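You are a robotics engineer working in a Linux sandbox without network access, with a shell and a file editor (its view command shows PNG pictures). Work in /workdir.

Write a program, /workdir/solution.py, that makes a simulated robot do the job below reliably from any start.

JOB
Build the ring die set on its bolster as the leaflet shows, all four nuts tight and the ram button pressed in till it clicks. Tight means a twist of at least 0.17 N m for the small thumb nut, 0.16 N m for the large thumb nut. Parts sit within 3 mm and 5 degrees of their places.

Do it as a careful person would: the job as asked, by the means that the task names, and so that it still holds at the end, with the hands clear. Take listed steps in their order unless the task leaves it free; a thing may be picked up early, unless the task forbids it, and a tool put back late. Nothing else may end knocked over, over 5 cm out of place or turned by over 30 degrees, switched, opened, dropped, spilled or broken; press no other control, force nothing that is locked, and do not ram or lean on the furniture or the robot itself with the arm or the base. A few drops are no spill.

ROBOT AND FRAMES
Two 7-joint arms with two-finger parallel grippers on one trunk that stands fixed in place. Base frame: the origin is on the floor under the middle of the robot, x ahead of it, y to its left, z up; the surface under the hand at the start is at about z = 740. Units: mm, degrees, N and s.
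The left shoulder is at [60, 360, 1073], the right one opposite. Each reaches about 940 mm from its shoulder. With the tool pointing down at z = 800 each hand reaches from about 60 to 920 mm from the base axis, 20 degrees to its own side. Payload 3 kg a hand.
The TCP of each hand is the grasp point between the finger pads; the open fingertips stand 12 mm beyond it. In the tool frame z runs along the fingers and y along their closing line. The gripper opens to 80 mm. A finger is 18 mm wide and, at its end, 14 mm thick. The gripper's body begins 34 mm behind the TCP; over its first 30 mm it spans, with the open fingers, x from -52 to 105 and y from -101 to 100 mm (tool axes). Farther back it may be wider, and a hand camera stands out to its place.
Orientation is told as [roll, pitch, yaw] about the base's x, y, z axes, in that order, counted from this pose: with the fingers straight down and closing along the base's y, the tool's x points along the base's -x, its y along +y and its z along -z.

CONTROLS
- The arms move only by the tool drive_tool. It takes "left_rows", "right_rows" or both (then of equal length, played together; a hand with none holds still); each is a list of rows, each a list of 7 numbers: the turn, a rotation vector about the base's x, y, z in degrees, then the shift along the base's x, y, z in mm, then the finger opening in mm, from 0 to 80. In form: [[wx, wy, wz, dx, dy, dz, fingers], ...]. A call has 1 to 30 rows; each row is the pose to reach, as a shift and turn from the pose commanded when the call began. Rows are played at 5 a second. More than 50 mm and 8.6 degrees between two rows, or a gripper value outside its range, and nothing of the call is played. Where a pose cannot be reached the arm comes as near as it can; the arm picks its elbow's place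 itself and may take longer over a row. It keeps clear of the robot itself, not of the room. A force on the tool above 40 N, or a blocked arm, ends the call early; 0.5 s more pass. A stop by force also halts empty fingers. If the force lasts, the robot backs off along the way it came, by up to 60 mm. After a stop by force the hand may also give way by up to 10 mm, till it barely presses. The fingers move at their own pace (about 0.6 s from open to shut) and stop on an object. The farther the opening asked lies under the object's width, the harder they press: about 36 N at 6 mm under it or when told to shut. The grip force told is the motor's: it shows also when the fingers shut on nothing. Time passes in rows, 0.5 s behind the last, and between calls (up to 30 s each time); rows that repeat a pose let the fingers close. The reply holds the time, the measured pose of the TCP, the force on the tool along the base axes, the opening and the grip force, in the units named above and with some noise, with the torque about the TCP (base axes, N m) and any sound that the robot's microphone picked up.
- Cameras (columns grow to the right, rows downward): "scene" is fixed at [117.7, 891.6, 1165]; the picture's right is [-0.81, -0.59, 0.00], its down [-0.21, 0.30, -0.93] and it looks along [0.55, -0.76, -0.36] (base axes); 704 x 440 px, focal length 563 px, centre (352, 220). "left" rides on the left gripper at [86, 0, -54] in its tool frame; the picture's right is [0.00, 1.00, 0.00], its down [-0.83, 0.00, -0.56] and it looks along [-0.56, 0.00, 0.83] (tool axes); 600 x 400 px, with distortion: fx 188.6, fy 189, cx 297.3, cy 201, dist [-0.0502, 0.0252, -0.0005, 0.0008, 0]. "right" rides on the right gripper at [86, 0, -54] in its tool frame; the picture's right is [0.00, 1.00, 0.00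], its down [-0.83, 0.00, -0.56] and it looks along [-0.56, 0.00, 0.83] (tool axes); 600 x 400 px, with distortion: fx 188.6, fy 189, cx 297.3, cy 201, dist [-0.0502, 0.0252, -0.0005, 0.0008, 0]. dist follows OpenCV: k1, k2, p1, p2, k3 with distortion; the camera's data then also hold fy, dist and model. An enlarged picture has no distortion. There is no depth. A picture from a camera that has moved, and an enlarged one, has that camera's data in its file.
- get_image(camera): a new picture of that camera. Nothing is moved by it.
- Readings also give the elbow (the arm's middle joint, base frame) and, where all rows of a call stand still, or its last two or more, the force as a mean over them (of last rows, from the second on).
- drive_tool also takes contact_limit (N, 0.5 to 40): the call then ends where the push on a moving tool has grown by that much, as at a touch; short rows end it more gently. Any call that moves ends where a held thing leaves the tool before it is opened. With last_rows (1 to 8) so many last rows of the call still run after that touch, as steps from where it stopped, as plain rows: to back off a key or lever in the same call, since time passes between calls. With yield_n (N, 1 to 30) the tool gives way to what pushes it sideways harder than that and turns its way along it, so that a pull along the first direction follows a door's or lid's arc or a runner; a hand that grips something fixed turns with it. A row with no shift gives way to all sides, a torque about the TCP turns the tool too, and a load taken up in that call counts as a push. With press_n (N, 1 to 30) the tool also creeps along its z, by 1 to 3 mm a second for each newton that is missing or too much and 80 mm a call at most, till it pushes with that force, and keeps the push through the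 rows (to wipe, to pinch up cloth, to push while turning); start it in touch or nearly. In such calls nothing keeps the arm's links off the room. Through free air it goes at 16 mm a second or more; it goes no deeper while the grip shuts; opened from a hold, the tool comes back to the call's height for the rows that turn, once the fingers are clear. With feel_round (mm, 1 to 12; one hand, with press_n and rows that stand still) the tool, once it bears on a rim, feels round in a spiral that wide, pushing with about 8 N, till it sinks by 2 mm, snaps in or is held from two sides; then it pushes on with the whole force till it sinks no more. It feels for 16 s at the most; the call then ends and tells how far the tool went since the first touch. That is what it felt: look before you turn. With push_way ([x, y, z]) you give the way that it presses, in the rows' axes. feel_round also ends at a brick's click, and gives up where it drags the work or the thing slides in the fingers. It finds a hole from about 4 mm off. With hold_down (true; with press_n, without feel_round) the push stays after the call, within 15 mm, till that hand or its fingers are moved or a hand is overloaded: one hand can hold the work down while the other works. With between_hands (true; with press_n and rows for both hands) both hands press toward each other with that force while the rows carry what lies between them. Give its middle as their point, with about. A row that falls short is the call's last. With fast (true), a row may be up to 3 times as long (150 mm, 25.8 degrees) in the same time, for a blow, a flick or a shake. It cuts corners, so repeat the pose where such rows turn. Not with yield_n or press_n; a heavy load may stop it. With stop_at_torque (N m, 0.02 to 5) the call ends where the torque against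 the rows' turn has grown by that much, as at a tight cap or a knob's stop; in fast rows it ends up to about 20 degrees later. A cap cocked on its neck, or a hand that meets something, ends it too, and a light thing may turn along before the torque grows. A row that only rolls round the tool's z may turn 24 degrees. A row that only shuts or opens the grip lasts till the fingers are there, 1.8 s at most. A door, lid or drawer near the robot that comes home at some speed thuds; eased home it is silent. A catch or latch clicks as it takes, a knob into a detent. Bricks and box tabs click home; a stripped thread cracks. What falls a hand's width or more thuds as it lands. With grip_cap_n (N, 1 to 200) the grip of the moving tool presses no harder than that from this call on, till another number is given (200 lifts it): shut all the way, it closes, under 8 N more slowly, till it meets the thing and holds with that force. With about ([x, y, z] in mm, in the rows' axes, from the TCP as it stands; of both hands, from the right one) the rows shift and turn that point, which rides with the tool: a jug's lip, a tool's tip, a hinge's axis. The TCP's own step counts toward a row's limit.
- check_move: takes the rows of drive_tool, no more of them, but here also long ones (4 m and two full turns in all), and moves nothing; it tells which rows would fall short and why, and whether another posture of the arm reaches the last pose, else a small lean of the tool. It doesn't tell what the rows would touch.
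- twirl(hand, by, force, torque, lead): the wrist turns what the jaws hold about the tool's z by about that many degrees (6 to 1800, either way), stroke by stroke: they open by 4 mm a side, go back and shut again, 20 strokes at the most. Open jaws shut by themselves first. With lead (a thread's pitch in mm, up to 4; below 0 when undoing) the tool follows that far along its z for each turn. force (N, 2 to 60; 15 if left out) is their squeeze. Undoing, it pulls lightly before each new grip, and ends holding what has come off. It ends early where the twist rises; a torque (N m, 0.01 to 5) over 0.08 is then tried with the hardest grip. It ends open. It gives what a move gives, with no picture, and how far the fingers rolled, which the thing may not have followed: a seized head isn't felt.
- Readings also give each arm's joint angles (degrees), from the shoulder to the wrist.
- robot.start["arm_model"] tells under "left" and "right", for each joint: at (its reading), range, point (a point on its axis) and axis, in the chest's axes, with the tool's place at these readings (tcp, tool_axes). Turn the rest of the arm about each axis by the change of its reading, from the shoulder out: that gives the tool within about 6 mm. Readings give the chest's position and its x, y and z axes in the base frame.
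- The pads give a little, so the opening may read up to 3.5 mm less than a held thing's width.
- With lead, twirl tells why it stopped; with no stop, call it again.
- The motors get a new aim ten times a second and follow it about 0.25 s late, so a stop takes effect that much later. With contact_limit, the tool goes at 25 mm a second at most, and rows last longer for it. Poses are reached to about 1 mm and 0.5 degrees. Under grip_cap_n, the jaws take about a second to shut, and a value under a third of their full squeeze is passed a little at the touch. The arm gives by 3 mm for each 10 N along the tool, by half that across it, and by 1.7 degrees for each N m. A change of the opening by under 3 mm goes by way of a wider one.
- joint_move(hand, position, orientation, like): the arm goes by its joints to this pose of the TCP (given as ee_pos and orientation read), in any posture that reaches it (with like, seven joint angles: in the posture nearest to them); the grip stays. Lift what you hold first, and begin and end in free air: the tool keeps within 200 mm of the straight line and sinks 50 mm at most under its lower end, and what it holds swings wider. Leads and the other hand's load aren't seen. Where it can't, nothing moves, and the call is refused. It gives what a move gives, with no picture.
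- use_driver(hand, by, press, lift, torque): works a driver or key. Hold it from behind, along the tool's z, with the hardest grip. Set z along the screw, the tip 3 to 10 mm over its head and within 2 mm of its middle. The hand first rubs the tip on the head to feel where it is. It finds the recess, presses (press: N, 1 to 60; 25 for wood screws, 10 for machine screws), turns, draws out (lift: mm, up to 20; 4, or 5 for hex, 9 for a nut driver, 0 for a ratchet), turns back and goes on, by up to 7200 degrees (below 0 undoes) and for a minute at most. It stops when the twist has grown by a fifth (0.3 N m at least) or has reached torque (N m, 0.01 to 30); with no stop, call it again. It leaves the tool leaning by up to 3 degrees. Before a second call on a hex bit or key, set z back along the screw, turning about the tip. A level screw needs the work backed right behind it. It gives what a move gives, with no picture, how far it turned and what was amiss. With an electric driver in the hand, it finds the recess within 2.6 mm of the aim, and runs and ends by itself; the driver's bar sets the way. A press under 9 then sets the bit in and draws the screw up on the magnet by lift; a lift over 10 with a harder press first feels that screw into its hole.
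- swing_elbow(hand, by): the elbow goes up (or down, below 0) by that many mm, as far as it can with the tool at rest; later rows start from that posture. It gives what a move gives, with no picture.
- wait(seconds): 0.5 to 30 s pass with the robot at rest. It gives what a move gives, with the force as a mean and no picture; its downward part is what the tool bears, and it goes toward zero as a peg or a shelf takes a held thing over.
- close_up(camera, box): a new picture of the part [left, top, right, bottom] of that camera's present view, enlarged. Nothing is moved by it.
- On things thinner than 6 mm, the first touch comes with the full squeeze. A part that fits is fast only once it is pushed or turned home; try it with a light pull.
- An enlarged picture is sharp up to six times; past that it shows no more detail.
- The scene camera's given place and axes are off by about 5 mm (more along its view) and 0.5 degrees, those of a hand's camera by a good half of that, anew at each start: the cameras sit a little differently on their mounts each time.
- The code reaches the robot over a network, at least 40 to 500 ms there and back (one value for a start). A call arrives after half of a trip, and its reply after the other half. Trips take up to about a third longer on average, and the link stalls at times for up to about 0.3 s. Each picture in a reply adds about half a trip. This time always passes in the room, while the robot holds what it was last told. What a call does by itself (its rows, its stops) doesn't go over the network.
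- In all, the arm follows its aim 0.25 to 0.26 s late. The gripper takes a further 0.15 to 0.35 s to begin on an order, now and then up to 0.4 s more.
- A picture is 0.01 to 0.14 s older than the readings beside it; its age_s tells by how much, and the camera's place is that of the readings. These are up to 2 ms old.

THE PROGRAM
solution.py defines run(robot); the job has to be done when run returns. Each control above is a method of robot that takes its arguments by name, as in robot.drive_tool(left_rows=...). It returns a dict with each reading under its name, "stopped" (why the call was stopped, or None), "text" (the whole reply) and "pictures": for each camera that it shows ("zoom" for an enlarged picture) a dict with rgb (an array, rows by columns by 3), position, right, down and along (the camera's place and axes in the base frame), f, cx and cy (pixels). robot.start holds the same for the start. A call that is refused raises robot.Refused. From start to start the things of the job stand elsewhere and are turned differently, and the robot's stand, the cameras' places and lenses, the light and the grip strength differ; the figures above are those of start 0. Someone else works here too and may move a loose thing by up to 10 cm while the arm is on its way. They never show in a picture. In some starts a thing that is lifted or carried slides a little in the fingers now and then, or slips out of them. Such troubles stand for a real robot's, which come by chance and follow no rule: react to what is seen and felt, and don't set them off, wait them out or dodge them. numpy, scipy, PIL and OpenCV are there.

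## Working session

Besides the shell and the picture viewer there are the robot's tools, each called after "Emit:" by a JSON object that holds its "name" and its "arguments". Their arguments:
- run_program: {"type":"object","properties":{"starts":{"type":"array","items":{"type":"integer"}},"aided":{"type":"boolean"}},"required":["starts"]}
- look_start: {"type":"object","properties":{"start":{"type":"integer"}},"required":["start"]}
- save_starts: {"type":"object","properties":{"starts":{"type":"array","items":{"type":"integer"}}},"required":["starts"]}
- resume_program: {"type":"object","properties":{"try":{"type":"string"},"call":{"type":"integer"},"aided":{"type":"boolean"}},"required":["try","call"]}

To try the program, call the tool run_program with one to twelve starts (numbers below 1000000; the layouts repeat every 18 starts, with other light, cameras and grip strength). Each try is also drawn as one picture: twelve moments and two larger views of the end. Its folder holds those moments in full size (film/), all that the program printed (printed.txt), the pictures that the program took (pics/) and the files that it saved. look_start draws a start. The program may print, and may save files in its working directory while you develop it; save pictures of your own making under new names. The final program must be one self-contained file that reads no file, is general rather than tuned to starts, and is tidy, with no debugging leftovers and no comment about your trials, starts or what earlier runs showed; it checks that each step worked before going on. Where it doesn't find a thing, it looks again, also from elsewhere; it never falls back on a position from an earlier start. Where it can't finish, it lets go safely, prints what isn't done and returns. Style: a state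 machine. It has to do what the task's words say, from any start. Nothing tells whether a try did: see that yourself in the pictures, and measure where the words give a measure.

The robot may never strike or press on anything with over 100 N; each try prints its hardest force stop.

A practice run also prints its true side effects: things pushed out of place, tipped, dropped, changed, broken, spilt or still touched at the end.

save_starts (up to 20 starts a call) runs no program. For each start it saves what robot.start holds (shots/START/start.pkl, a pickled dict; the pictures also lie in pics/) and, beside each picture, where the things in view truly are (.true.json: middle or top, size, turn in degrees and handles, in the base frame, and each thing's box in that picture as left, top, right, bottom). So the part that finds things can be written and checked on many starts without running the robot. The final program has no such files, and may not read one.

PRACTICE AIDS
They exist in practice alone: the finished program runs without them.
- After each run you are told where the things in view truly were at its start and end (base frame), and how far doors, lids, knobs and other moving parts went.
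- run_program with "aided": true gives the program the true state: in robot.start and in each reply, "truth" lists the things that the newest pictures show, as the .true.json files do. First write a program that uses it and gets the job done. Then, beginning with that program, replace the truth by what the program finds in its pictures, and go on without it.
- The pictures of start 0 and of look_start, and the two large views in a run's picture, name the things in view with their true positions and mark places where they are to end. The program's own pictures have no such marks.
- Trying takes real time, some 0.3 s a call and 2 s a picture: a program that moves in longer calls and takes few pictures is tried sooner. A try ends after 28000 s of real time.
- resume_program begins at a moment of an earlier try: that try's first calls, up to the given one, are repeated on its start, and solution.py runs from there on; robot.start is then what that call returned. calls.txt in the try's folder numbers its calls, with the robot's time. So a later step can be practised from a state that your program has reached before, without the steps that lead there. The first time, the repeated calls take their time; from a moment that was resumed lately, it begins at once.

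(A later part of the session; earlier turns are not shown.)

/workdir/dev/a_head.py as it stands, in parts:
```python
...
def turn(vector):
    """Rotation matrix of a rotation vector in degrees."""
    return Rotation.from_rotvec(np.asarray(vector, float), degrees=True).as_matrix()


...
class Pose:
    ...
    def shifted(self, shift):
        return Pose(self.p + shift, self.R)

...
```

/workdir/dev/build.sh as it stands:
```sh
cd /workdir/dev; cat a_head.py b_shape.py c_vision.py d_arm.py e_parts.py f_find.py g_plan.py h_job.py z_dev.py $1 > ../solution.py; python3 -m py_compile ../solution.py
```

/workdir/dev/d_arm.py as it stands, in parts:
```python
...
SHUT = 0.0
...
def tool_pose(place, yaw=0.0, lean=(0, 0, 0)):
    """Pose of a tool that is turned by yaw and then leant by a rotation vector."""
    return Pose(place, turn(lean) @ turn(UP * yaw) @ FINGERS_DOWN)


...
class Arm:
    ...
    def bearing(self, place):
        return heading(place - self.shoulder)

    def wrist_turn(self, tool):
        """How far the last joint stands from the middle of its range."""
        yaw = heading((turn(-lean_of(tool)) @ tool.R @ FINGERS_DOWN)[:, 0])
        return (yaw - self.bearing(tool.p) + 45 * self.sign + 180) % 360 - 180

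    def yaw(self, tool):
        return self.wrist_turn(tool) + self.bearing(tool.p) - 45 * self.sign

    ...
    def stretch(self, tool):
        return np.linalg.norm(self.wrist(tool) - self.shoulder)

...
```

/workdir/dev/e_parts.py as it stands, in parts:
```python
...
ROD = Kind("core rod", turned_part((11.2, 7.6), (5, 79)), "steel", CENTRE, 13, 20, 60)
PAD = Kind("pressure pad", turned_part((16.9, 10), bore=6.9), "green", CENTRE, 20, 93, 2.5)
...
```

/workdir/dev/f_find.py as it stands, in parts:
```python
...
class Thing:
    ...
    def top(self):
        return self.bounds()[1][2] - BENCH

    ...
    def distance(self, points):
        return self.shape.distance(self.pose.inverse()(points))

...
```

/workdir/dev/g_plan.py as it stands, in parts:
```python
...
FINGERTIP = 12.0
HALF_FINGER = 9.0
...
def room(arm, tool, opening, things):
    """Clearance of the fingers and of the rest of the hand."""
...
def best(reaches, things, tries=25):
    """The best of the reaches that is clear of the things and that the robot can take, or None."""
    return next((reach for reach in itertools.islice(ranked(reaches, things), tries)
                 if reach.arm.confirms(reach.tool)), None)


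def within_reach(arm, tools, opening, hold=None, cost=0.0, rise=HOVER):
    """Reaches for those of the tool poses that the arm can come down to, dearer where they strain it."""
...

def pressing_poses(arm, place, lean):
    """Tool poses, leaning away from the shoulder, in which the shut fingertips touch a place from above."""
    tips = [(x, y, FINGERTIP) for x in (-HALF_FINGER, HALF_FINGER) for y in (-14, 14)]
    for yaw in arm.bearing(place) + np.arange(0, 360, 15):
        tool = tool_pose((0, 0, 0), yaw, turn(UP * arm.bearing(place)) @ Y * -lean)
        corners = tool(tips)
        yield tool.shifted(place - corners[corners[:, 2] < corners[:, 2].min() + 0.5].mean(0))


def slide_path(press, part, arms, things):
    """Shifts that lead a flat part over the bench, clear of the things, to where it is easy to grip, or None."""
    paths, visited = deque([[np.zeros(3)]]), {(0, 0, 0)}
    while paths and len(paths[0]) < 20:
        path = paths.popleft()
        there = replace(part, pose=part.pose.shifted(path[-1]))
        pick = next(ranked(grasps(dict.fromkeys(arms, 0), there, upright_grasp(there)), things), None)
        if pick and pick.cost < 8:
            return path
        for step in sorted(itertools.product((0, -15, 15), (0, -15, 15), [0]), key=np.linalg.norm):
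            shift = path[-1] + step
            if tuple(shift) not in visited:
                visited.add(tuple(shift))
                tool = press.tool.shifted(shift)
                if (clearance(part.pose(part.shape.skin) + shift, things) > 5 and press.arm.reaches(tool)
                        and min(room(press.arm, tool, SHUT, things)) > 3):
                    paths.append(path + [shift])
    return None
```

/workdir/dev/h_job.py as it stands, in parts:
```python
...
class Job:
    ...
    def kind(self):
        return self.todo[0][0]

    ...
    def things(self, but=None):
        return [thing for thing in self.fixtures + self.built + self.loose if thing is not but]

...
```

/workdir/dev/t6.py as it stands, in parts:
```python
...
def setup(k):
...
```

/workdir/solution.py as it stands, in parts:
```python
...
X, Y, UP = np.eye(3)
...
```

```bash
cd /workdir/dev; sed -n 1,330p h_job.py
```

```text
# ---------------------------------------------------------------- the job

class State(Enum):
    SURVEY = auto()     # find the bolster, the leaflet and the parts
    CHOOSE = auto()     # take up the leaflet's next step
    SEARCH = auto()     # look for parts that are not where they were
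    LOCATE = auto()     # go above the part and look at it
    SLIDE = auto()      # draw a flat part out of a place where it cannot be gripped
    GRASP = auto()      # grip and lift it
    SET_DOWN = auto()   # stand it on a free spot, to grip it anew
    CARRY = auto()      # bring it above its seat and see how it sits in the fingers
    INSERT = auto()     # lower it into its seat
    TIGHTEN = auto()    # run a nut down and measure its twist
    RELEASE = auto()    # let go and rise
    CHECK = auto()      # look whether it is in its seat
    RETAKE = auto()     # grip it again where it hangs on its pin
    PRESS = auto()      # press the button in
    GIVE_UP = auto()    # let go safely
    FINISH = auto()     # take the hands away
    DONE = auto()


SURVEY_BOX = (150, 30, 450, 230)
NEAR, WIDE = 65.0, 200.0    # radii of the searches round a place
MOST_TRIES = 30             # of searching, approaching, carrying and checking, for one part
MOST_SURVEYS = 3            # of the whole bench, for one part
DETOUR = 15.0               # cost of putting a part down on the way
TIGHT = 0.25                # N m, well over what either nut needs


class Job:
    def __init__(self, robot):
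        self.robot = robot
        self.left, self.right = self.arms = Arm(robot, "left"), Arm(robot, "right")
        self.bolster = self.free_area = None
        self.fixtures, self.loose, self.built = [], [], []
        self.todo = [(kind, at) for kind in LEAFLET_ORDER for at in kind.seats]
        self.arm = self.right
        self.part = self.pick = self.hold = self.hold_seen = None
        self.direct = self.fastened = False
        self.searches, self.missed = [], []
        self.tries = self.surveys = 0

    def run(self):
        state = State.SURVEY
        while state is not State.DONE:
            try:
                self.count_try(state)
                state = getattr(self, state.name.lower() + "_state")()
            except Slipped:
                state = self.after_slip()
            except (Trouble, self.robot.Refused) as trouble:
                print("Cannot go on:", trouble)
                log("TROUBLE", state, trouble)  #D
                state = State.GIVE_UP

    def count_try(self, state):
        if state in (State.SEARCH, State.LOCATE, State.CARRY, State.CHECK):
            self.tries += 1
            if self.tries > MOST_TRIES:
                raise Trouble(f"too many tries at the {self.kind.name}")

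    def after_slip(self):
        print(f"The {self.kind.name} slipped out of the fingers.")
        log("SLIP", self.kind.name, self.arm.pose.p, self.arm.pose.level)  #D
        self.hold = None
        self.search_round(self.arm.pose.p)
        return State.CHECK if np.linalg.norm((self.arm.pose.p - self.seat.p)[:2]) < 50 else State.CHOOSE

    # ---- what is where

    @property
    def kind(self):
        return self.todo[0][0]

    @property
    def seat(self):
        kind, at = self.todo[0]
        return self.bolster @ Pose((*at, kind.level), turn(UP * kind.yaw))

    def things(self, but=None):
        return [thing for thing in self.fixtures + self.built + self.loose if thing is not but]

    def lacking(self):
        return Counter([HOLDER] + [kind for kind, _ in self.todo]) - Counter(thing.kind for thing in self.loose)

    def search_round(self, place):
        self.searches = [(np.r_[place[:2], BENCH + 10], radius) for radius in (NEAR, WIDE)]

    def lose_sight_of(self, part):
        self.loose.remove(part)
        self.search_round(part.middle)
        return State.CHOOSE

    # ---- moving and looking

    def move(self, arm, goal, opening=None):
        """Takes a tool to the goal, with the other arm out of the way."""
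        for other in self.arms:
            if other is not arm and np.linalg.norm(other.aim.p - other.home.p) > 20:
                self.travel(other, other.home)
        self.travel(arm, goal, opening)

    def travel(self, arm, goal, opening=None):
        """Goes by a clear way; if something stops the hand, once more by a higher one."""
        held = self.hold is not None and arm is self.arm
        load = self.hold(self.kind.shape.skin) if held else np.zeros((0, 3))
        for lowest in (62, 200):
            goals = plan_route(arm, goal, max(arm.gap, opening or 0), self.things(), load, lowest)
            if goals and not arm.go(*goals, opening=opening, step=18 if held else 45):
                if np.linalg.norm(arm.pose.p - goal.p) > 4: log("SHORT", arm.pose.p - goal.p, arm.reply["text"][:300])  #D
                return
            log("TRAVEL", goals and arm.reply["text"][:400])  #D
        raise Trouble(f"no clear way for the {arm.side} hand")

    def survey_views(self):
        """Pictures of the whole bench, each time from a different direction."""
        yaw = (0, 30, -30)[self.surveys % 3]
        self.surveys += 1
        views = []
        for arm in self.arms:
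            for x, lean, order in ((440, 0, 1), (590, 0, -1), (760, 6, 1)):
                for y in (500, 300, 100)[::order]:
                    tool = tool_pose((x, y * arm.sign, BENCH + SURVEY_LEVEL), yaw, -lean * Y)
                    if arm.reaches(tool):
                        self.move(arm, tool, WIDE_OPEN)
                        views.append(arm.picture(SURVEY_BOX))
        return views

    def bolster_views(self, arm):
        middle = self.bolster((0, 0, 50))
        views = []
        for distance, yaw, lean in ((330, 0, 0), (250, 65, 0), (300, 35, 20), (300, -35, 20), (250, -65, 0)):
            tools = (arm.facing(middle, distance, arm.bearing(middle) + yaw, lean + more) for more in (0, 10, 20))
            if tool := next(filter(arm.reaches, tools), None):
                self.move(arm, tool)
                views.append(arm.look(self.bolster(BOLSTER.surface(30))))
        return views

    def view_of(self, points, distance, earlier):
        """A picture of the points from a direction unlike those of the earlier views, or None."""
        middle, things, choices = points.mean(0), self.things(), []
        for arm, far, lean, yaw in itertools.product(self.arms, (0, 70), (0, 15, 30, 45), range(0, 360, 20)):
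            tool = arm.facing(middle, distance + far, yaw, lean)
            if arm.reaches(tool):
                eye = tool(arm.mount.p)
                alike = sum(max(0, 45 - angle_between(eye - middle, view.camera.p - middle)) for view in earlier)
                hidden = sum(thing.hides(eye, middle[None])[0] for thing in things if thing.tall)
                cost = 0.15 * lean + far / 15 + 4 * (arm is not self.arm) + 0.4 * alike + 20 * hidden
                choices += within_reach(arm, [tool], WIDE_OPEN, cost=cost, rise=0)
        if not (choice := best(choices, things)):
            return None
        self.arm = choice.arm
        self.move(self.arm, choice.tool, WIDE_OPEN)
        return self.arm.look(points)

    def look_at(self, part):
        around = circle_points(*part.middle[:2], part.shape.radius + 25, part.middle[2], 10)[0]
        return self.arm.look(np.vstack([around, part.pose(part.shape.skin) + 10 * UP]))

    def seen_in_hand(self, expected):
        """The held part's pose in the tool's frame as the camera sees it, or None."""
        points = (self.arm.pose @ expected)(self.kind.shape.skin)
        view = self.arm.look(np.vstack([points + 6 * UP, points - 12 * UP]))
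        keep("in hand", self, view)  #D
        seen, support = fit([view], self.kind.shape, view.tool @ expected, IN_FINGERS, reaches=(4, 3, 2, 1, 0.7, 0.7))
        log("in hand", support, (view.tool.inverse() @ seen).p - expected.p)  #D
        return view.tool.inverse() @ seen if support > SEEN else None

    # ---- planning

    def release_pose(self, hold):
        """Where the part is let go: in its seat, or as low as the palm can come down over the pin."""
        lowest = self.kind.entry + 3.5 - PALM - hold.inverse().p[2] if self.kind.shape.cylinders else 0
        return self.seat.shifted(UP * max(0.0, lowest - self.kind.level))

    def best_setting(self, arm, hold):
        """The reach that brings the part, held as given, to where it is let go, or None."""
        shape, place = self.kind.shape, self.release_pose(hold)
        tools = spun(place @ hold.inverse(), place.p, 180 if shape.boxes else 5)
        return best(within_reach(arm, tools, held_width(shape, hold) + 6, hold, rise=self.rise_over(place)),
                    self.things())

    def rise_over(self, place):
        return self.kind.entry + 10 - place.level

    def placers(self):
        """The arms that can bring the part to its seat, with what each costs more than the best."""
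        seated = Thing(self.kind.shape, self.seat, self.kind)
        hold = upright_grasp(seated).inverse() @ seated.pose
        costs = {arm: setting.cost + 2 * (arm is not self.arm)
                 for arm in self.arms if (setting := self.best_setting(arm, hold))}
        if not costs:
            raise Trouble(f"the seat of the {self.kind.name} cannot be reached")
        return {arm: cost - min(costs.values()) for arm, cost in costs.items()}

    def best_pick(self, reaches):
        """The best of the reaches for the part; those like one that has missed it come last."""
        def missed(tool):
            return sum(np.linalg.norm(tool.p - other.p) < 15 and np.linalg.norm(turn_vector(tool.R @ other.R.T)) < 20
                       for other in self.missed)

        return best((replace(reach, cost=reach.cost + 20 * missed(reach.tool)) for reach in reaches),
                    self.things(but=self.part))

    def plan_pick(self):
        """Chooses a grasp that serves for the seat or, failing that, one to stand the part elsewhere."""
        part = self.part
        self.pick = self.best_pick(grasps(self.placers(), part, upright_grasp(part))) if part.pose.tilt < 1 else None
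        self.direct = self.pick is not None
        if not self.direct or self.pick.cost > DETOUR:
            other = self.best_pick(moving_grasps(self.arms, part))
            if other and (not self.direct or other.cost + DETOUR < self.pick.cost):
                self.pick, self.direct = other, False

    def free_spot(self):
        """The reach that puts the held part down where there is room to take it up again."""
        arm, shape, things, placers = self.arm, self.kind.shape, self.things(), self.placers()
        _, tool, rest = righting(self.kind, self.hold)
        spots = np.array(list(itertools.product(*(np.arange(*span, 20) for span in self.free_area.T), [BENCH + 5])))
        free = np.min([thing.distance(spots) for thing in things], 0) - shape.radius
        stretch = np.linalg.norm((spots - arm.shoulder)[:, :2], axis=1)
        costs = (np.linalg.norm(spots - arm.aim.p, axis=1) / 40 + (np.abs(stretch - 500) / 60) ** 2
                 - np.minimum(free, 100) / 4)
        for spot in [spots[n] * (1, 1, 0) for n in np.argsort(costs) if free[n] > 5]:
            standing_there = Thing(shape, standing(*spot[:2]), self.kind)
            if not rest and not any(grasps(placers, standing_there, upright_grasp(standing_there))):
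                continue
            tools = spun(tool.shifted(spot), spot, 15)
            choice = best(within_reach(arm, tools, held_width(shape, self.hold) + 10, self.hold), things, tries=6)
            if choice:
                return choice
        raise Trouble(f"no free spot for the {self.kind.name}")

    # ---- states: finding

    def survey_state(self):
        views = self.survey_views()
        self.bolster, support = find_bolster(views)
        if support < 0.3:
            if self.surveys == MOST_SURVEYS:
                raise Trouble("the bolster is not to be seen")
            return State.SURVEY
        self.fixtures = [Thing(BOLSTER, self.bolster)]
        close = self.bolster_views(self.right)
        self.move(self.left, tool_pose(self.bolster((-150, 0, SURVEY_LEVEL)), 0, -30 * Y))
        ahead = self.left.picture((75, 0, 525, 300))
        close += self.bolster_views(self.left)
        self.arm = self.left
        self.bolster = calibrate(close, BOLSTER, self.bolster)
        self.fixtures = [Thing(BOLSTER, self.bolster)]
        leaflet, support = find_leaflet(views + [ahead], self.bolster)
        if support > SEEN:
            self.fixtures += [Thing(LEAFLET, leaflet), Thing(LEAFLET_FOOT, leaflet @ LEAFLET_STAND.inverse())]
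        self.loose = find_parts(Grid(views, *WORK_AREA, 1.6), self.lacking(), self.fixtures, fallen=False)
        log("bolster", self.bolster.p, "leaflet", leaflet.p, support, "found", len(self.loose), min(t.score for t in self.loose))  #D
        places = np.array([thing.pose.p[:2] for thing in self.fixtures[:1] + self.loose])
        self.free_area = np.array([places.min(0), places.max(0)])
        return State.CHOOSE

    def choose_state(self):
        if not self.todo:
            return State.FINISH
        candidates = [thing for thing in self.loose if thing.kind is self.kind]
        if not candidates or (self.searches and self.lacking()):
            return State.SEARCH
        self.searches = []
        self.part = min(candidates, key=lambda thing: np.linalg.norm(thing.pose.p - self.seat.p))
        log("==", self.kind.name, self.part.pose.p[:2], "tilt", self.part.pose.tilt, "t", self.arm.reply["time"])  #D
        return State.LOCATE

    def search_state(self):
        """What a wide search turns up only counts once a near one has borne it out."""
        if self.searches:
            place, radius = self.searches.pop(0)
            rim, views = circle_points(*place[:2], radius, place[2], 20)[0], []
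            for _ in range(2 if radius == NEAR else 3):
                views += filter(None, [self.view_of(rim, 90 + 1.2 * radius, views)])
            if not views:
                return State.CHOOSE
            grid = Grid(views, place[:2] - radius - 30, place[:2] + radius + 30, 0.8 if radius == NEAR else 1.4)
            for view in views: keep("search", self, view)  #D
        elif self.surveys < MOST_SURVEYS:
            place, radius = self.bolster.p, np.inf
            grid = Grid(self.survey_views(), *WORK_AREA, 1.6)
        else:
            raise Trouble(f"the {self.kind.name} is not to be seen")
        for thing in [thing for thing in self.loose if np.linalg.norm(thing.middle - place) < radius]:
            if has_gone(grid.views, thing, self.things(but=thing)):
                log("GONE", thing.kind.name, thing.pose.p)  #D
                self.loose.remove(thing)
        wanted = self.lacking()
        if radius == NEAR:
            found = [thing for thing in find_parts(grid, wanted, self.things(), fallen=True) if thing.score > SURE]
            self.loose += [replace(thing, views=grid.views) for thing in found]
        else:
            found = find_parts(grid, wanted + wanted, self.things(), fallen=True)
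            self.searches[:0] = [(thing.middle, NEAR) for thing in found]
        log("SEARCH", place[:2], radius, len(grid.views), [k.name for k in wanted], *[x for t in found for x in (t.kind.name, t.middle, t.pose.tilt, t.score)])  #D
        return State.CHOOSE

    # ---- states: taking

    def locate_state(self):
        self.plan_pick()
        if not self.pick:
            return State.SLIDE
        part, pick = self.part, self.pick
        arm = self.arm = pick.arm
        self.move(arm, pick.tool.shifted(HOVER * UP), pick.opening + 30)
        view = self.look_at(part)
        keep("hover", self, view)  #D
        others = self.things(but=part)
        seen = rate([view], part, others)
        log("hover", arm.side, "direct", self.direct, "cost", pick.cost, "yaw", arm.yaw(pick.tool), "lean", 180 - pick.tool.tilt, "score", seen.score, seen.pose.p - part.pose.p, "room", room(arm, pick.tool, pick.opening, others))  #D
        if seen.score < SEEN:
            return self.lose_sight_of(part)
        if part.views and not part.kind.reversible:
            part.views = [*part.views, view]
            other_way = rate(part.views, seen.reversed(), others)
            if other_way.score > rate(part.views, seen, others).score + 0.03:
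                log("REVERSED", other_way.score)  #D
                part.pose = other_way.pose
                return State.LOCATE
        pick.tool = seen.pose @ part.pose.inverse() @ pick.tool
        part.pose = seen.pose
        return State.GRASP
```

```bash
cd /workdir/dev; sed -n 331,604p h_job.py; cat z_dev.py; cat t6.py kv.py
```

```text
    def slide_state(self):
        part, others = self.part, self.things(but=self.part)
        top = part.pose(UP * part.shape.height)
        flat = part.pose.tilt < 1 and part.shape.height < 0.7 * part.shape.radius
        press = flat and best((reach for arm in self.arms for lean in (0, 15, 25, 35) for reach in within_reach(
            arm, pressing_poses(arm, top, lean), SHUT, cost=0.2 * lean)), others)
        path = press and slide_path(press, part, self.arms, others)
        if not path:
            raise Trouble(f"the {self.kind.name} cannot be gripped where it is")
        arm = self.arm = press.arm
        log("slide path", arm.side, 180 - press.tool.tilt, press.cost, len(path), path[-1])  #D
        self.move(arm, press.tool.shifted(HOVER * UP), WIDE_OPEN / 2)
        if rate([self.look_at(part)], part, others).score < SEEN:
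            return self.lose_sight_of(part)
        arm.set_fingers(SHUT)
        arm.go(press.tool.shifted(12 * UP), step=15)
        arm.go(press.tool.shifted(-4 * UP), step=4, contact_limit=4)
        arm.drive([arm.aim] * 5 + arm.route(*map(arm.aim.shifted, path), step=8), press_n=8, push_way=[0, 0, -1])
        arm.lose_track()
        log("slid", arm.pose.p - press.tool.p, arm.force, arm.reply["stopped"])  #D
        arm.rise(HOVER, step=10)
        part.pose = part.pose.shifted(path[-1])
        return self.lose_sight_of(part)

    def grip(self):
        """Comes down on the part as planned and shuts the fingers.  Tells whether they hold it."""
        arm, pick = self.arm, self.pick
        arm.go(pick.tool.shifted(32 * UP), opening=pick.opening, step=25)
        stopped = arm.go(pick.tool, step=5, contact_limit=6)
        if stopped: log("GRIP STOP", arm.reply["text"][:300])  #D
        if not stopped and np.linalg.norm(arm.pose.p - pick.tool.p) < 4:
            arm.set_fingers(SHUT)
            log("gripped", arm.gap, held_width(self.kind.shape, pick.hold), "F", arm.force, "miss", arm.pose.p - pick.tool.p)  #D
            if abs(arm.gap - held_width(self.kind.shape, pick.hold) + 0.8) < 3:
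                # The fingers centre the part on their closing line, so only the other misses stay.
                miss = pick.tool.inverse() @ arm.pose
                self.hold = Pose(miss.p * (1, 0, 1), turn(turn_vector(miss.R) * Y)).inverse() @ pick.hold
                self.hold_seen = self.seen_in_hand(self.hold)
                return True
            arm.set_fingers(pick.opening)
        self.missed.append(pick.tool)
        arm.rise(HOVER)
        return False

    def grasp_state(self):
        if not self.grip():
            return self.lose_sight_of(self.part)
        self.loose.remove(self.part)
        self.arm.sounds.clear()
        if self.arm.rise(25, step=8): log("LIFT STOP", self.arm.reply["text"][:300])  #D
        return State.CARRY if self.direct else State.SET_DOWN

    def follow_slide(self):
        """Sees whether the part has slid in the fingers since it was gripped.  Tells whether it has."""
        if self.arm.gap < held_width(self.kind.shape, self.hold) / 2:
            raise Slipped
        seen = self.hold_seen and self.seen_in_hand(self.hold_seen)
        if not seen:
            return False
        slide, middle = seen @ self.hold_seen.inverse(), self.hold(self.kind.shape.middle)
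        swing = turn_vector(slide.R)[1]
        log("slide", slide(middle) - middle, turn_vector(slide.R))  #D
        if np.linalg.norm(slide(middle) - middle) < 0.8 and abs(swing) < 2:
            return False
        log("SLID", slide(middle) - middle, swing)  #D
        self.hold = self.hold.turned(swing * Y, middle).shifted((slide(middle) - middle) * (1, 0, 1))
        self.hold_seen = seen
        return True

    def put_down(self):
        """Stands the held part on a free spot.  Returns where."""
        arm, spot = self.arm, self.free_spot()
        log("spot", spot.tool.p, "yaw", arm.yaw(spot.tool), "lean", 180 - spot.tool.tilt, "tilt", (spot.tool @ self.hold).tilt, "cost", spot.cost)  #D
        self.move(arm, spot.tool.shifted(25 * UP))
        stopped = arm.go(spot.tool.shifted(-2 * UP), step=4, contact_limit=4)
        log("put down", stopped and stopped[:40], arm.pose.p - spot.tool.p, arm.force)  #D
        place = (arm.pose @ self.hold)(self.kind.shape.middle)
        self.hold = None
        arm.drive([arm.aim] * 6, spot.opening)
        arm.rise(HOVER, step=10)
        return place

    def set_down_state(self):
        self.search_round(self.put_down())
        return State.CHOOSE

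    # ---- states: building

    def carry_state(self):
        arm = self.arm
        for _ in range(3):
            self.pick = self.best_setting(arm, self.hold)
            if not self.pick:
                return State.SET_DOWN
            self.move(arm, self.pick.tool.shifted(UP * self.rise_over(self.pick.tool @ self.hold)))
            log("carried", arm.gap, "yaw", arm.yaw(self.pick.tool), "room", room(arm, self.pick.tool, self.pick.opening, self.things()))  #D
            if not self.follow_slide():
                return State.INSERT
        return State.SET_DOWN

    def insert_state(self):
        arm, kind, tool = self.arm, self.kind, self.pick.tool
        level = (tool @ self.hold).level
        goal = tool.shifted(-3 * UP * (level < kind.level + 0.5))
        low_enough = kind.entry - 3 if kind.pitch or kind is BUTTON else level + 1.8
        for _ in range(4):
            stopped = arm.drive(arm.route(goal, step=4), contact_limit=8)
            log("lowered", stopped and stopped[:20], "off", (arm.pose @ self.hold).p - (tool @ self.hold).p, "level", (arm.pose @ self.hold).level, "F", arm.force)  #D
            if (arm.pose @ self.hold).level < low_enough:
                return State.TIGHTEN if kind.pitch else State.RELEASE
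            arm.press(9, feel_round=3)
            log("felt", arm.reply["stopped"], "off", (arm.pose @ self.hold).p - (tool @ self.hold).p, "F", arm.force)  #D
            if np.linalg.norm((arm.pose.p - goal.p)[:2]) < 4:
                goal = goal.shifted((arm.pose.p - goal.p) * (1, 1, 0))
        log("STUCK")  #D
        arm.rise(self.rise_over(arm.pose @ self.hold), step=5)
        return State.CARRY

    def free_arc(self, on_nut):
        """The range of yaw, round the present one, that the hand can sweep on the nut."""
        arm, now = self.arm, self.arm.yaw(self.arm.aim)

        def clear(yaw):
            tools = [on_nut(yaw, level) for level in (self.kind.level, self.kind.entry - 3)]
            return abs(arm.wrist_turn(tools[0])) < 130 and all(
                min(room(arm, tool, self.pick.opening, self.things())) > 0.5 for tool in tools)

        low, high = (now + way * len(list(itertools.takewhile(clear, now + way * np.arange(1, 136))))
                     for way in (-1, 1))
        low = max(low, min(now - 67, high - 135))
        return low, min(high, low + 135)

    def tighten_state(self):
        """Runs the nut down in light strokes; as soon as it is due or resists, tries it with the hardest grip."""
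        arm, kind = self.arm, self.kind
        level, width = (arm.pose @ self.hold).level, held_width(kind.shape, self.hold)
        light, loose = width - 2.5, width + 5.5
        self.hold = None

        def on_nut(yaw, at_level):
            return grasp_pose(Thing(kind.shape, standing(*self.seat.p[:2], max(at_level, kind.level)), kind), yaw)

        low, high = self.free_arc(on_nut)
        log("arc", low, high, "from", level)  #D
        if high - low < 15:
            raise Trouble(f"no room to turn the {kind.name}")
        strokes = max(1, round(130 / (high - low)))
        while not self.fastened and level > kind.level - 5:
            here, back, forth = (on_nut(yaw, level) for yaw in (arm.yaw(arm.aim), high, low))
            stopped = arm.drive([arm.aim, here] + ([back, back, forth, forth] * strokes)[:-1],
                                [loose, loose] + ([loose, light, light, loose] * strokes)[:-1], stop_at_torque=0.3)
            level -= strokes * (high - low) / 360 * kind.pitch
            log("strokes", level, "twist", arm.twist, "F", arm.force, arm.gap, stopped and stopped[:90], "t", arm.reply["time"])  #D
            if stopped or arm.twist > 0.09 or level < kind.level - 0.5:
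                yaws = np.arange(high - 3, max(low + 3, high - 30), -1.5)
                self.fastened = self.holds_twist([on_nut(yaw, level) for yaw in yaws], loose)
        return State.RELEASE

    def holds_twist(self, tools, loose):
        """Turns the nut through the tool poses, step by step, till it stands a tight twist.  Tells whether it does."""
        arm = self.arm
        arm.drive([arm.aim, tools[0], tools[0], tools[0]], [loose, loose, loose, SHUT])
        seen = []  #D
        for tool in tools[1:]:
            arm.drive([tool] * 2)
            seen.append(arm.twist)  #D
            if arm.twist > TIGHT:
                arm.drive([arm.aim] * 3)
                seen.append(arm.twist)  #D
                if arm.twist > TIGHT:
                    print(f"The {self.kind.name} stands a twist of {arm.twist:.2f} N m.")
                    log("TIGHT", np.array(seen), arm.force)  #D
                    return True
        log("not tight", np.array(seen), arm.force)  #D
        return False

    def release_state(self):
        arm = self.arm
        self.hold = None
        arm.set_fingers(self.pick.opening)
        if arm.rise(max(35, self.kind.entry + 20 - arm.aim.level)): log("RISE STOP", arm.reply["text"][:300])  #D
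        arm.drive([arm.aim] * 2, self.pick.opening + 24)
        return State.CHECK

    def check_state(self):
        kind, seat = self.kind, self.seat
        skin = seat(kind.shape.skin)
        points = np.vstack([skin - 6 * UP, skin + UP * (kind.entry + 4 - kind.level)])
        views = [self.arm.look(points)]
        seen = find_on_pin(views, kind, seat, self.things())
        while (seen.score < SURE or seen.pose.level > kind.level + 2.2) and len(views) < 3 and (
                view := self.view_of(points, 190, views)):
            log("CHECK AGAIN", seen.score, seen.pose.p - seat.p)  #D
            views.append(view)
            seen = find_on_pin(views, kind, seat, self.things())
            if kind is BUTTON and seen.score > SURE:
                break
        for view in views: keep("placed", self, view)  #D
        log("placed", seen.score, seen.pose.p - seat.p, self.arm.sounds)  #D
        if seen.score < SEEN:
            self.fastened = False
            self.searches = self.searches or [(np.r_[seat.p[:2], BENCH + 10], WIDE)]
            return State.CHOOSE
        self.part, self.searches = seen, []
        if kind is BUTTON and not any("click" in arm.sounds for arm in self.arms):
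            return State.PRESS
        if seen.pose.level > kind.level + 2.2 or (kind.pitch and not self.fastened):
            return State.RETAKE
        if any("crack" in arm.sounds for arm in self.arms):
            raise Trouble(f"the {kind.name} has cracked")
        self.built.append(Thing(kind.shape, seat, kind))
        del self.todo[0]
        self.fastened, self.missed, self.tries, self.surveys = False, [], 0, 0
        return State.CHOOSE

    def retake_state(self):
        log("RETAKE", self.part.pose.level)  #D
        self.pick = self.best_pick(grasps(self.placers(), self.part, upright_grasp(self.part)))
        if not self.pick or self.pick.tool.level + PALM < self.kind.entry + 2:
            raise Trouble(f"the {self.kind.name} hangs above its seat")
        self.arm, self.fastened = self.pick.arm, False
        self.pick.opening -= 4
        self.move(self.arm, self.pick.tool.shifted(HOVER * UP), self.pick.opening)
        if not self.grip():
            return State.CHECK
        self.pick.tool = self.pick.tool.shifted(self.release_pose(self.hold).p - self.part.pose.p)
        return State.INSERT

    def press_state(self):
        top = self.part.pose(UP * (BUTTON.shape.height + FINGERTIP))
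        choice = best((reach for arm in self.arms for reach in within_reach(
            arm, spun(tool_pose(top), top, 15), SHUT, cost=3 * (arm is not self.arm))), self.things())
        if not choice:
            raise Trouble("no room to press the button")
        arm = self.arm = choice.arm
        self.move(arm, choice.tool.shifted(25 * UP))
        arm.set_fingers(SHUT)
        arm.go(choice.tool.shifted(-4 * UP), step=4, contact_limit=4)
        log("touch", arm.pose.p - top, arm.force, arm.reply["stopped"])  #D
        for force in (12, 20, 30):
            if "click" not in arm.sounds:
                arm.press(force, rows=10)
                log("press", force, arm.pose.p - top, arm.force, arm.reply["stopped"], arm.sounds)  #D
        arm.rise(40, step=10)
        arm.set_fingers(WIDE_OPEN)
        return State.CHECK

    # ---- states: ending

    def give_up_state(self):
        with suppress(Trouble, Slipped, self.robot.Refused):
            if self.hold is not None:
                self.put_down()
        self.hold = None
        with suppress(Slipped, self.robot.Refused):
            self.arm.set_fingers(max(self.arm.gap + 8, self.arm.opening))
        return State.FINISH

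    def finish_state(self):
        for arm in (self.arm, *self.arms):
            with suppress(Trouble, Slipped, self.robot.Refused):
                self.travel(arm, arm.home)
        names = ", ".join(kind.name for kind, _ in self.todo)
        print(f"Not done: {names}." if self.todo else "The ring die set is built.")
        log("END", names, self.arm.reply["time"])  #D
        return State.DONE


def run(robot):
    job = Job(robot)  #D
    try: job.run()  #D
    finally: dump(job)  #D
    return  #D
    Job(robot).run()


import pickle
KEPT = []
def log(*a):
    def f(x):
        if isinstance(x, (float, np.floating)): return f"{x:.2f}".rstrip('0').rstrip('.')
        if isinstance(x, (np.ndarray, tuple)): return "[" + " ".join(f"{v:.1f}" if abs(v) >= 1 else f"{v:.2f}" for v in np.ravel(x)) + "]"
        return str(x).replace("\n", " | ")
    LINES.append(" ".join(map(f, a)))
    open("log.txt", "a").write(LINES[-1] + "\n")
LINES = []
def keep(tag, job, v):
    P = lambda p: p and (p.p, p.R)
    KEPT.append(dict(tag=tag, line=len(LINES), kind=job.todo and job.kind.name, loose=[(t.kind.name, P(t.pose)) for t in job.loose], fixtures=[P(t.pose) for t in job.fixtures], jpg=cv2.imencode(".png", v.rgb)[1], f=v.focal, centre=v.centre, camera=P(v.camera), tool=P(v.tool),
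        hold=P(job.hold), seat=job.todo and P(job.seat), part=job.part and P(job.part.pose), gap=v.arm.gap, side=v.arm.side, built=[(t.kind.name, P(t.pose)) for t in job.built], bolster=P(job.bolster)))
    return v
def dump(job):
    pickle.dump(KEPT, open("kept.pkl", "wb"))
KEYS = set()
def noted(arm, reply):
    new = {k for k in reply if k not in KEYS}
    if new and KEYS and "time" in KEYS and not all(k.startswith(("left", "right")) for k in new): log("KEYS", {k: str(reply[k])[:200] for k in new if k != "pictures"})
    KEYS.update(new)
    for line in reply.get("text", "").split("\n"):
        if any(w in line for w in ("click", "thud", "crack", "sound", "hear")): log("SOUND", line)
# dry run of the state machine with a perfect fake robot and no vision
import lib
from lib import *
np.set_printoptions(suppress=True,linewidth=200,precision=1)
class Refused(Exception): pass
class Fake:
    Refused=Refused
    def __init__(s,k):
        s.start=pickle.load(open(f'../shots/{k}/start.pkl','rb'));s.r={k:v for k,v in s.start.items() if k!='pictures'};s.rows=0;s.calls=0
        s.P={a:Pose(s.r[a+'_ee_pos'],Rotation.from_euler('xyz',s.r[a+'_orientation'],degrees=True).as_matrix()@FINGERS_DOWN) for a in('left','right')}
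    def check_move(s,**k): return dict(text='every row is in reach')
    def drive_tool(s,left_rows=None,right_rows=None,**o):
        a='left' if left_rows else 'right';rows=left_rows or right_rows;assert 1<=len(rows)<=30;P0=last=s.P[a];s.rows+=len(rows);s.calls+=1
        for r in rows:
            P=Pose(P0.p+r[3:6],turn(r[:3])@P0.R);sw=turn_vector(P.R@last.R.T);d=np.linalg.norm(P.p-last.p)
            assert d<=50 and 0<=r[6]<=80 and (np.linalg.norm(sw)<=8.6 or np.linalg.norm(sw)<=24 and d<.1 and np.linalg.norm(np.cross(sw,P.axis))<.1),(sw,d);last=P
        j=s.job;stopped=None
        if 'contact_limit' in o and j.hold is not None and j.direct and j.kind.pitch: P=P.shifted(UP*(j.kind.level+5.5-(P@j.hold).level))
        s.P[a]=P;s.r[a+'_ee_pos']=P.p;s.r[a+'_orientation']=Rotation.from_matrix(P.R@FINGERS_DOWN).as_euler('xyz',degrees=True)
        g=rows[-1][6];s.r[a+'_finger_gap']=g if g>0 or not j.pick or j.pick.hold is None else held_width(j.kind.shape,j.pick.hold)-.8
        s.r[a+'_moment']=[0,0,.3*(g==0)];s.r['time']+=len(rows)*.2+.7;s.r['stopped']=stopped;s.r['text']='click' if 'press_n' in o else ''
        return dict(s.r)
class DV:
    def __init__(s,a): s.camera=a.pose@a.mount
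Arm.look=lambda a,p:DV(a)
lib.rate=lambda v,g,o:replace(g,score=.8)
lib.find_on_pin=lambda v,k,s,o:Thing(k.shape,s,k,.8)
lib.keep=lambda *a:None
VERB=os.environ.get('V')
def log(*a):
    if VERB: print(*[np.round(x,1) if isinstance(x,(np.ndarray,float,tuple)) else x for x in a])
    elif a[0]=='hover' and (not a[3] or a[5]>12): print(f'[{J[0].kind.name} {a[1][0]} direct {a[3]} cost {a[5]:.0f} lean {a[9]:.0f} room {a[-1][0]:.0f},{a[-1][1]:.0f}]',end=' ')
    elif a[0]=='spot': print(f'[spot {a[1][:2].round()} lean {a[5]:.0f} tilt {a[7]:.0f}]',end=' ')
    elif a[0]=='slide path': print(a,end=' ')
    elif a[0] in('TRAVEL','TROUBLE'): print('!!!',J[0].kind.name,a,end=' ')
    elif a[0]=='arc' and (a[2]-a[1]<24 or J[0].kind is LARGE_NUT and a[2]-a[1]<130): print('arc',round(a[2]-a[1]),end=' ')
lib.log=log;lib.print=lambda *a:None;J=[None]
class Dry(Job):
    def seen_in_hand(s,e): return e
    def put_down(s):
        hold=s.hold;arm=s.arm;d=arm.drive;box=[]
        def spy(poses,openings=None,**k):
            if len(poses)==6 and openings is not None: box.append(arm.pose@hold)
            return d(poses,openings,**k)
        arm.drive=spy;place=Job.put_down(s);del arm.drive;P=box[0];sh=s.kind.shape;t=sh.settles[round(P.tilt)]
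        yaw=heading(P.R[:,0]) if sh.boxes else heading(P.axis)
        s.next=Thing(sh,Pose((*place[:2],0),turn(UP*yaw))@sh.grounded(turn(Y*t)),s.kind);return place
    def lose_sight_of(s,p):
        s.next=p;return Job.lose_sight_of(s,p)
    def search_state(s):
        if getattr(s,'next',None) is None: raise Trouble('lacking')
        s.view_of(circle_points(*s.next.middle[:2],NEAR,750,20)[0],170,[]);s.loose.append(s.next);s.next=None;return State.CHOOSE
    def survey_state(s): return State.CHOOSE
def setup(k):
    R=Fake(k);L=pickle.load(open(f'lay{k}.pkl','rb'));job=J[0]=R.job=Dry(R)
    job.bolster=Pose(*L['bol']);leaflet=Pose(*L['leaflet'])
    job.fixtures=[Thing(BOLSTER,job.bolster),Thing(LEAFLET,leaflet),Thing(LEAFLET_FOOT,leaflet@LEAFLET_STAND.inverse())]
    K={q.name:q for q in LEAFLET_ORDER+[HOLDER]}
    job.loose=[Thing(K[n].shape,Pose(p,R_),K[n]) for n,p,R_ in L['parts']]
    if k==17 and len(job.loose)<20: job.loose.append(Thing(ROD.shape,standing(959,-308),ROD))
    places=np.array([t.pose.p[:2] for t in job.fixtures[:1]+job.loose]);job.free_area=np.array([places.min(0),places.max(0)])
    return job,R
if __name__=='__main__':
  for k in map(int,sys.argv[1:]):
    job,R=setup(k);t0=time.time();print('L',k,end=' ')
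    if os.environ.get('FALL'):
        rng=np.random.default_rng(k)
        for t in job.loose:
            if t.shape.cylinders and t.kind is not BUTTON and rng.random()<.35:
                rest=t.kind.rests[rng.integers(1,len(t.kind.rests))];t.pose=Pose((*t.pose.p[:2],0),turn(UP*rng.uniform(0,360)))@rest
    job.run()
    print('| left',len(job.todo),'calls',R.calls,'t',round(R.r['time']),'cpu',round(time.time()-t0),flush=True)
from lib import *
np.set_printoptions(suppress=True,linewidth=200,precision=2)
K={q.name:q for q in LEAFLET_ORDER+[HOLDER]}
class KV(View):
    def __init__(s,d):
        s.d=d;s.rgb=cv2.imdecode(d['jpg'],1);s.focal=d['f'];s.centre=d['centre'];s._c=Pose(*d['camera']);s._t=Pose(*d['tool'])
        s.tones=100*np.log(cv2.GaussianBlur(s.rgb.astype(np.float32),(0,0),0.8)+40)
        s.tag=d['tag'];s.kind=K.get(d['kind']) if d['kind'] else None;s.gap=d['gap'];s.fingers=Thing(finger_shape(s.gap),s._t)
        for n in('hold','seat','part','bolster'): setattr(s,n,Pose(*d[n]) if d.get(n) else None)
    camera=property(lambda s:s._c);tool=property(lambda s:s._t)
def kept(run): return [KV(d) for d in pickle.load(open(f'/workdir/runs/{run}/kept.pkl','rb'))]
def label(im,t):
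    im=im.copy();cv2.putText(im,t,(4,16),0,.55,(255,255,0),1,cv2.LINE_AA);return im
```

```bash
cd /workdir/dev; cat lib.py; cat > /tmp/a.py <<'E'
from t6 import *
job,R=setup(6)
part=[t for t in job.loose if t.kind is PAD][0];print(part.pose.p)
job.loose=[t for t in job.loose if t.kind is not ROD]
others=job.things(but=part);top=part.pose(UP*10)
for t in others: 
    d=t.distance(top[None])[0]
    if d<120: print(t.kind and t.kind.name,t.pose.p,d)
arm=job.right
for lean in (15,25,35,45):
    for tool in pressing_poses(arm,top,lean):
        print(lean,round(arm.yaw(tool)),'st',round(arm.stretch(tool)),round(arm.stretch(tool.shifted(60*UP))),'wt',round(arm.wrist_turn(tool)),[np.round(room(arm,tool.shifted(r*UP),0,others)) for r in (0,40,80)]) if abs(arm.wrist_turn(tool))<142 and min(room(arm,tool,0,others))>-3 else None
E
./r /tmp/a.py
```

```text
# dev-only helpers
import pickle,json,glob,time,sys,os
sys.path.insert(0,'/workdir/dev')
def source(*names): return ''.join(open(f'/workdir/dev/{n}.py').read() for n in names)
exec(source('a_head','b_shape','c_vision','d_arm','e_parts','f_find','g_plan','h_job','z_dev'))
def sheet(ims,out,cols=3,scale=1):
    ims=[cv2.resize(i,None,fx=scale,fy=scale,interpolation=cv2.INTER_AREA) if scale!=1 else i for i in ims]
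    h=max(i.shape[0] for i in ims);w=max(i.shape[1] for i in ims);rows=-(-len(ims)//cols);S=np.zeros((rows*h,cols*w,3),np.uint8)
    for j,i in enumerate(ims): S[j//cols*h:j//cols*h+i.shape[0],j%cols*w:j%cols*w+i.shape[1]]=i
    cv2.imwrite(out,S[...,::-1])
def load(k):
    d=pickle.load(open(sorted(glob.glob(f'/workdir/runs/01[12]_start{k}/data.pkl'))[-1],'rb'))
    class R: start=d['start']
    arms={s:Arm(R,s) for s in('left','right')}
    V={}
    for tag,side,p,r in d['log']:
        arms[side].note(r);v=View(p,arms[side]);v.reply=r;V.setdefault(tag,[]).append(v)
    return arms,V,Pose(*d['bol'])
def truth(k):
    T={}
    for c in ['scene','left','right']:
        for t in json.load(open(f'/workdir/shots/{k%18}/pics/000_{c}.true.json'))['things']:
            T[(t['name'],tuple(t['centre']))]=t
    return list(T.values())
def draw(v,items,k=1,colour=(0,255,255)):
    im=cv2.resize(v.rgb,None,fx=k,fy=k,interpolation=cv2.INTER_CUBIC) if k!=1 else v.rgb.copy()
    for sh,pose in items:
        P,_=sh.edges(pose.inverse()(v.camera.p),np.linalg.norm(pose.p-v.camera.p)/v.focal*4/k)
        for u in (v.project(pose(P))+.5)*k-.5:
            if abs(u).max()<1e4: cv2.circle(im,(int(round(u[0])),int(round(u[1]))),0,colour,1)
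    return im
[ 897.7 -174.6  740. ]
None [802.6  85.3 745.9] 94.42891894495634
None [802.7  85.3 740.4] 49.81304280123677
15 12 st 737 729 wt -45 [array([25., -0.]), array([25., -0.]), array([25., -0.])]
15 27 st 740 732 wt -29 [array([25., -0.]), array([25., -0.]), array([25., -0.])]
15 42 st 742 734 wt -14 [array([25., -0.]), array([25., -0.]), array([25., -0.])]
15 57 st 743 735 wt 0 [array([25., -0.]), array([25., -0.]), array([25.,  1.])]
15 72 st 744 736 wt 15 [array([25.,  2.]), array([25.,  5.]), array([25., -0.])]
15 87 st 743 735 wt 30 [array([25.,  3.]), array([25.,  1.]), array([25.,  0.])]
15 102 st 741 733 wt 45 [array([25.,  7.]), array([25.,  1.]), array([25., -0.])]
15 117 st 743 735 wt 60 [array([25.,  5.]), array([25., -0.]), array([25., -0.])]
15 132 st 744 736 wt 75 [array([25., -0.]), array([25., -0.]), array([25., -0.])]
15 147 st 743 735 wt 90 [array([25., -0.]), array([25., -0.]), array([25., -0.])]
15 162 st 742 734 wt 104 [array([24., -0.]), array([25., -0.]), array([21., -0.])]
15 177 st 740 732 wt 119 [array([22., -0.]), array([25., -0.]), array([15., -0.])]
15 192 st 737 729 wt 135 [array([25., -0.]), array([25., -0.]), array([25., -0.])]
15 -78 st 741 733 wt -135 [array([25., -0.]), array([25., -0.]), array([25., -0.])]
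15 -63 st 743 735 wt -120 [array([25., -0.]), array([25., -0.]), array([25., -0.])]
15 -48 st 744 736 wt -105 [array([25., -0.]), array([25., -0.]), array([25., -0.])]
15 -33 st 743 735 wt -90 [array([25., -0.]), array([25., -0.]), array([25., -0.])]
15 -18 st 742 734 wt -76 [array([24., -0.]), array([25., -0.]), array([21., -0.])]
15 -3 st 740 732 wt -61 [array([22., -0.]), array([25., -0.]), array([15., -0.])]
25 12 st 712 701 wt -45 [array([25., -0.]), array([25., -0.]), array([25., -0.])]
25 27 st 714 704 wt -29 [array([25., -0.]), array([25., -0.]), array([25., -0.])]
25 42 st 716 706 wt -14 [array([25., -0.]), array([25., -0.]), array([25.,  5.])]
25 57 st 717 707 wt 0 [array([25., -0.]), array([25.,  1.]), array([25.,  3.])]
25 72 st 718 707 wt 15 [array([25.,  1.]), array([25., -0.]), array([25., -0.])]
25 87 st 717 706 wt 30 [array([25.,  3.]), array([25., -0.]), array([25., -0.])]
25 102 st 716 705 wt 45 [array([25.,  6.]), array([25.,  1.]), array([25., -0.])]
25 117 st 717 706 wt 60 [array([25., -0.]), array([25., -0.]), array([25., -0.])]
25 132 st 718 707 wt 75 [array([25., -0.]), array([25., -0.]), array([25.,  0.])]
25 147 st 717 707 wt 90 [array([25., -0.]), array([25., -0.]), array([25., -0.])]
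25 162 st 716 706 wt 104 [array([25., -0.]), array([25., -0.]), array([18., -0.])]
25 177 st 714 704 wt 119 [array([23., -0.]), array([25., -0.]), array([14., -0.])]
25 192 st 712 701 wt 135 [array([25., -0.]), array([25., -0.]), array([25., -0.])]
25 -78 st 716 705 wt -135 [array([25., -0.]), array([25., -0.]), array([25.,  4.])]
25 -63 st 717 706 wt -120 [array([25., -0.]), array([25., -0.]), array([25., -0.])]
25 -48 st 718 707 wt -105 [array([25., -0.]), array([25., -0.]), array([25.,  0.])]
25 -33 st 717 707 wt -90 [array([25., -0.]), array([25., -0.]), array([25., -0.])]
25 -18 st 716 706 wt -76 [array([25., -0.]), array([25., -0.]), array([18., -0.])]
25 -3 st 714 704 wt -61 [array([23., -0.]), array([25., -0.]), array([14., -0.])]
35 12 st 694 680 wt -45 [array([25., -0.]), array([25., -0.]), array([25., -0.])]
35 27 st 696 682 wt -29 [array([25., -0.]), array([25., -0.]), array([25.,  3.])]
35 42 st 698 684 wt -14 [array([25., -0.]), array([25., -0.]), array([25.,  9.])]
35 57 st 698 685 wt 0 [array([25., -0.]), array([25.,  0.]), array([25.,  5.])]
35 72 st 699 685 wt 15 [array([25.,  1.]), array([25.,  1.]), array([25.,  2.])]
35 87 st 698 685 wt 30 [array([25., -2.]), array([25., -0.]), array([25.,  0.])]
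35 102 st 697 683 wt 45 [array([25., -2.]), array([25.,  2.]), array([25.,  3.])]
35 117 st 698 685 wt 60 [array([25., -2.]), array([25.,  2.]), array([25.,  0.])]
35 132 st 699 685 wt 75 [array([25., -0.]), array([25., -0.]), array([25., -0.])]
35 147 st 698 685 wt 90 [array([25., -0.]), array([25., -0.]), array([23., -0.])]
35 162 st 698 684 wt 104 [array([25., -0.]), array([25., -0.]), array([18., -0.])]
35 177 st 696 682 wt 119 [array([23., -0.]), array([23., -0.]), array([15., -0.])]
35 192 st 694 680 wt 135 [array([25., -0.]), array([25., -0.]), array([25., -0.])]
35 -78 st 697 683 wt -135 [array([25., -2.]), array([25., -0.]), array([25., 13.])]
35 -63 st 698 685 wt -120 [array([25., -2.]), array([25.,  0.]), array([25.,  0.])]
35 -48 st 699 685 wt -105 [array([25., -0.]), array([25., -0.]), array([25., -0.])]
35 -33 st 698 685 wt -90 [array([25., -0.]), array([25., -0.]), array([23., -0.])]
35 -18 st 698 684 wt -76 [array([25., -0.]), array([25., -0.]), array([18., -0.])]
35 -3 st 696 682 wt -61 [array([23., -0.]), array([23., -0.]), array([15., -0.])]
45 162 st 688 671 wt 104 [array([25., -0.]), array([25., -0.]), array([18., -0.])]
45 177 st 686 669 wt 119 [array([24., -0.]), array([21., -0.]), array([16.,  0.])]
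45 192 st 685 668 wt 135 [array([25., -0.]), array([25., -0.]), array([25.,  4.])]
```

```bash
cd /workdir/dev; python3 - <<'E'
import re
s=open('g_plan.py').read()
old=s[s.index('def pressing_poses'):s.index('def slide_path')]
new='''def presses(arm, place):
    """The reaches in which the shut fingertips touch a place from above, upright or leaning outward."""
    tips = [(x, y, FINGERTIP) for x in (-HALF_FINGER, HALF_FINGER) for y in (-14, 14)]
    leans = [(0, 0), *itertools.product((15, 25, 35), (0, 30, -30, 60, -60))]
    for (lean, aside), yaw in itertools.product(leans, range(0, 360, 15)):
        tool = tool_pose((0, 0, 0), arm.bearing(place) + yaw, turn(UP * (arm.bearing(place) + aside)) @ Y * -lean)
        corners = tool(tips)
        touch = corners[corners[:, 2] < corners[:, 2].min() + 0.5].mean(0)
        yield from within_reach(arm, [tool.shifted(place - touch)], SHUT, cost=0.2 * lean + 0.01 * abs(aside))


'''
s=s.replace(old,new);open('g_plan.py','w').write(s)
s=open('h_job.py').read()
old=s[s.index('        press = flat and best('):s.index('        path = press and')]
new='''        press = flat and best((reach for arm in self.arms for reach in presses(arm, top)), others)
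'''
s=s.replace(old,new);open('h_job.py','w').write(s)
E
(./r t6.py 6 > /tmp/o6 2>&1 &  ./r t6.py 5 11 > /tmp/o5 2>&1; wait); cat /tmp/o6 /tmp/o5
```

```text
L 6 ('slide path', 'right', np.float64(35.0), np.float64(21.316064360884155), 5, array([-60., -30.,   0.])) [large thumb nut l direct False cost 29 lean 30 room 25,5] [spot [598. 364.] lean 30 tilt 0] | left 0 calls 336 t 931 cpu 75
L 5 ('slide path', 'left', np.float64(24.99999999999997), np.float64(5.195470061816232), 3, array([-30.,  15.,   0.])) | left 0 calls 325 t 909 cpu 65
L 11 ('slide path', 'left', np.float64(0.0), np.float64(0.36457134363751), 10, array([ -45., -135.,    0.])) [guide bush r direct False cost 5 lean 25 room 25,18] [spot [ 592. -382.] lean 25 tilt 0] [large thumb nut l direct False cost 17 lean 25 room 16,10] [spot [612. 338.] lean 25 tilt 0] | left 0 calls 347 t 966 cpu 84
```

```bash
cd /workdir; sh dev/build.sh; wc solution.py
```

```text
 1737 10020 84006 solution.py
```

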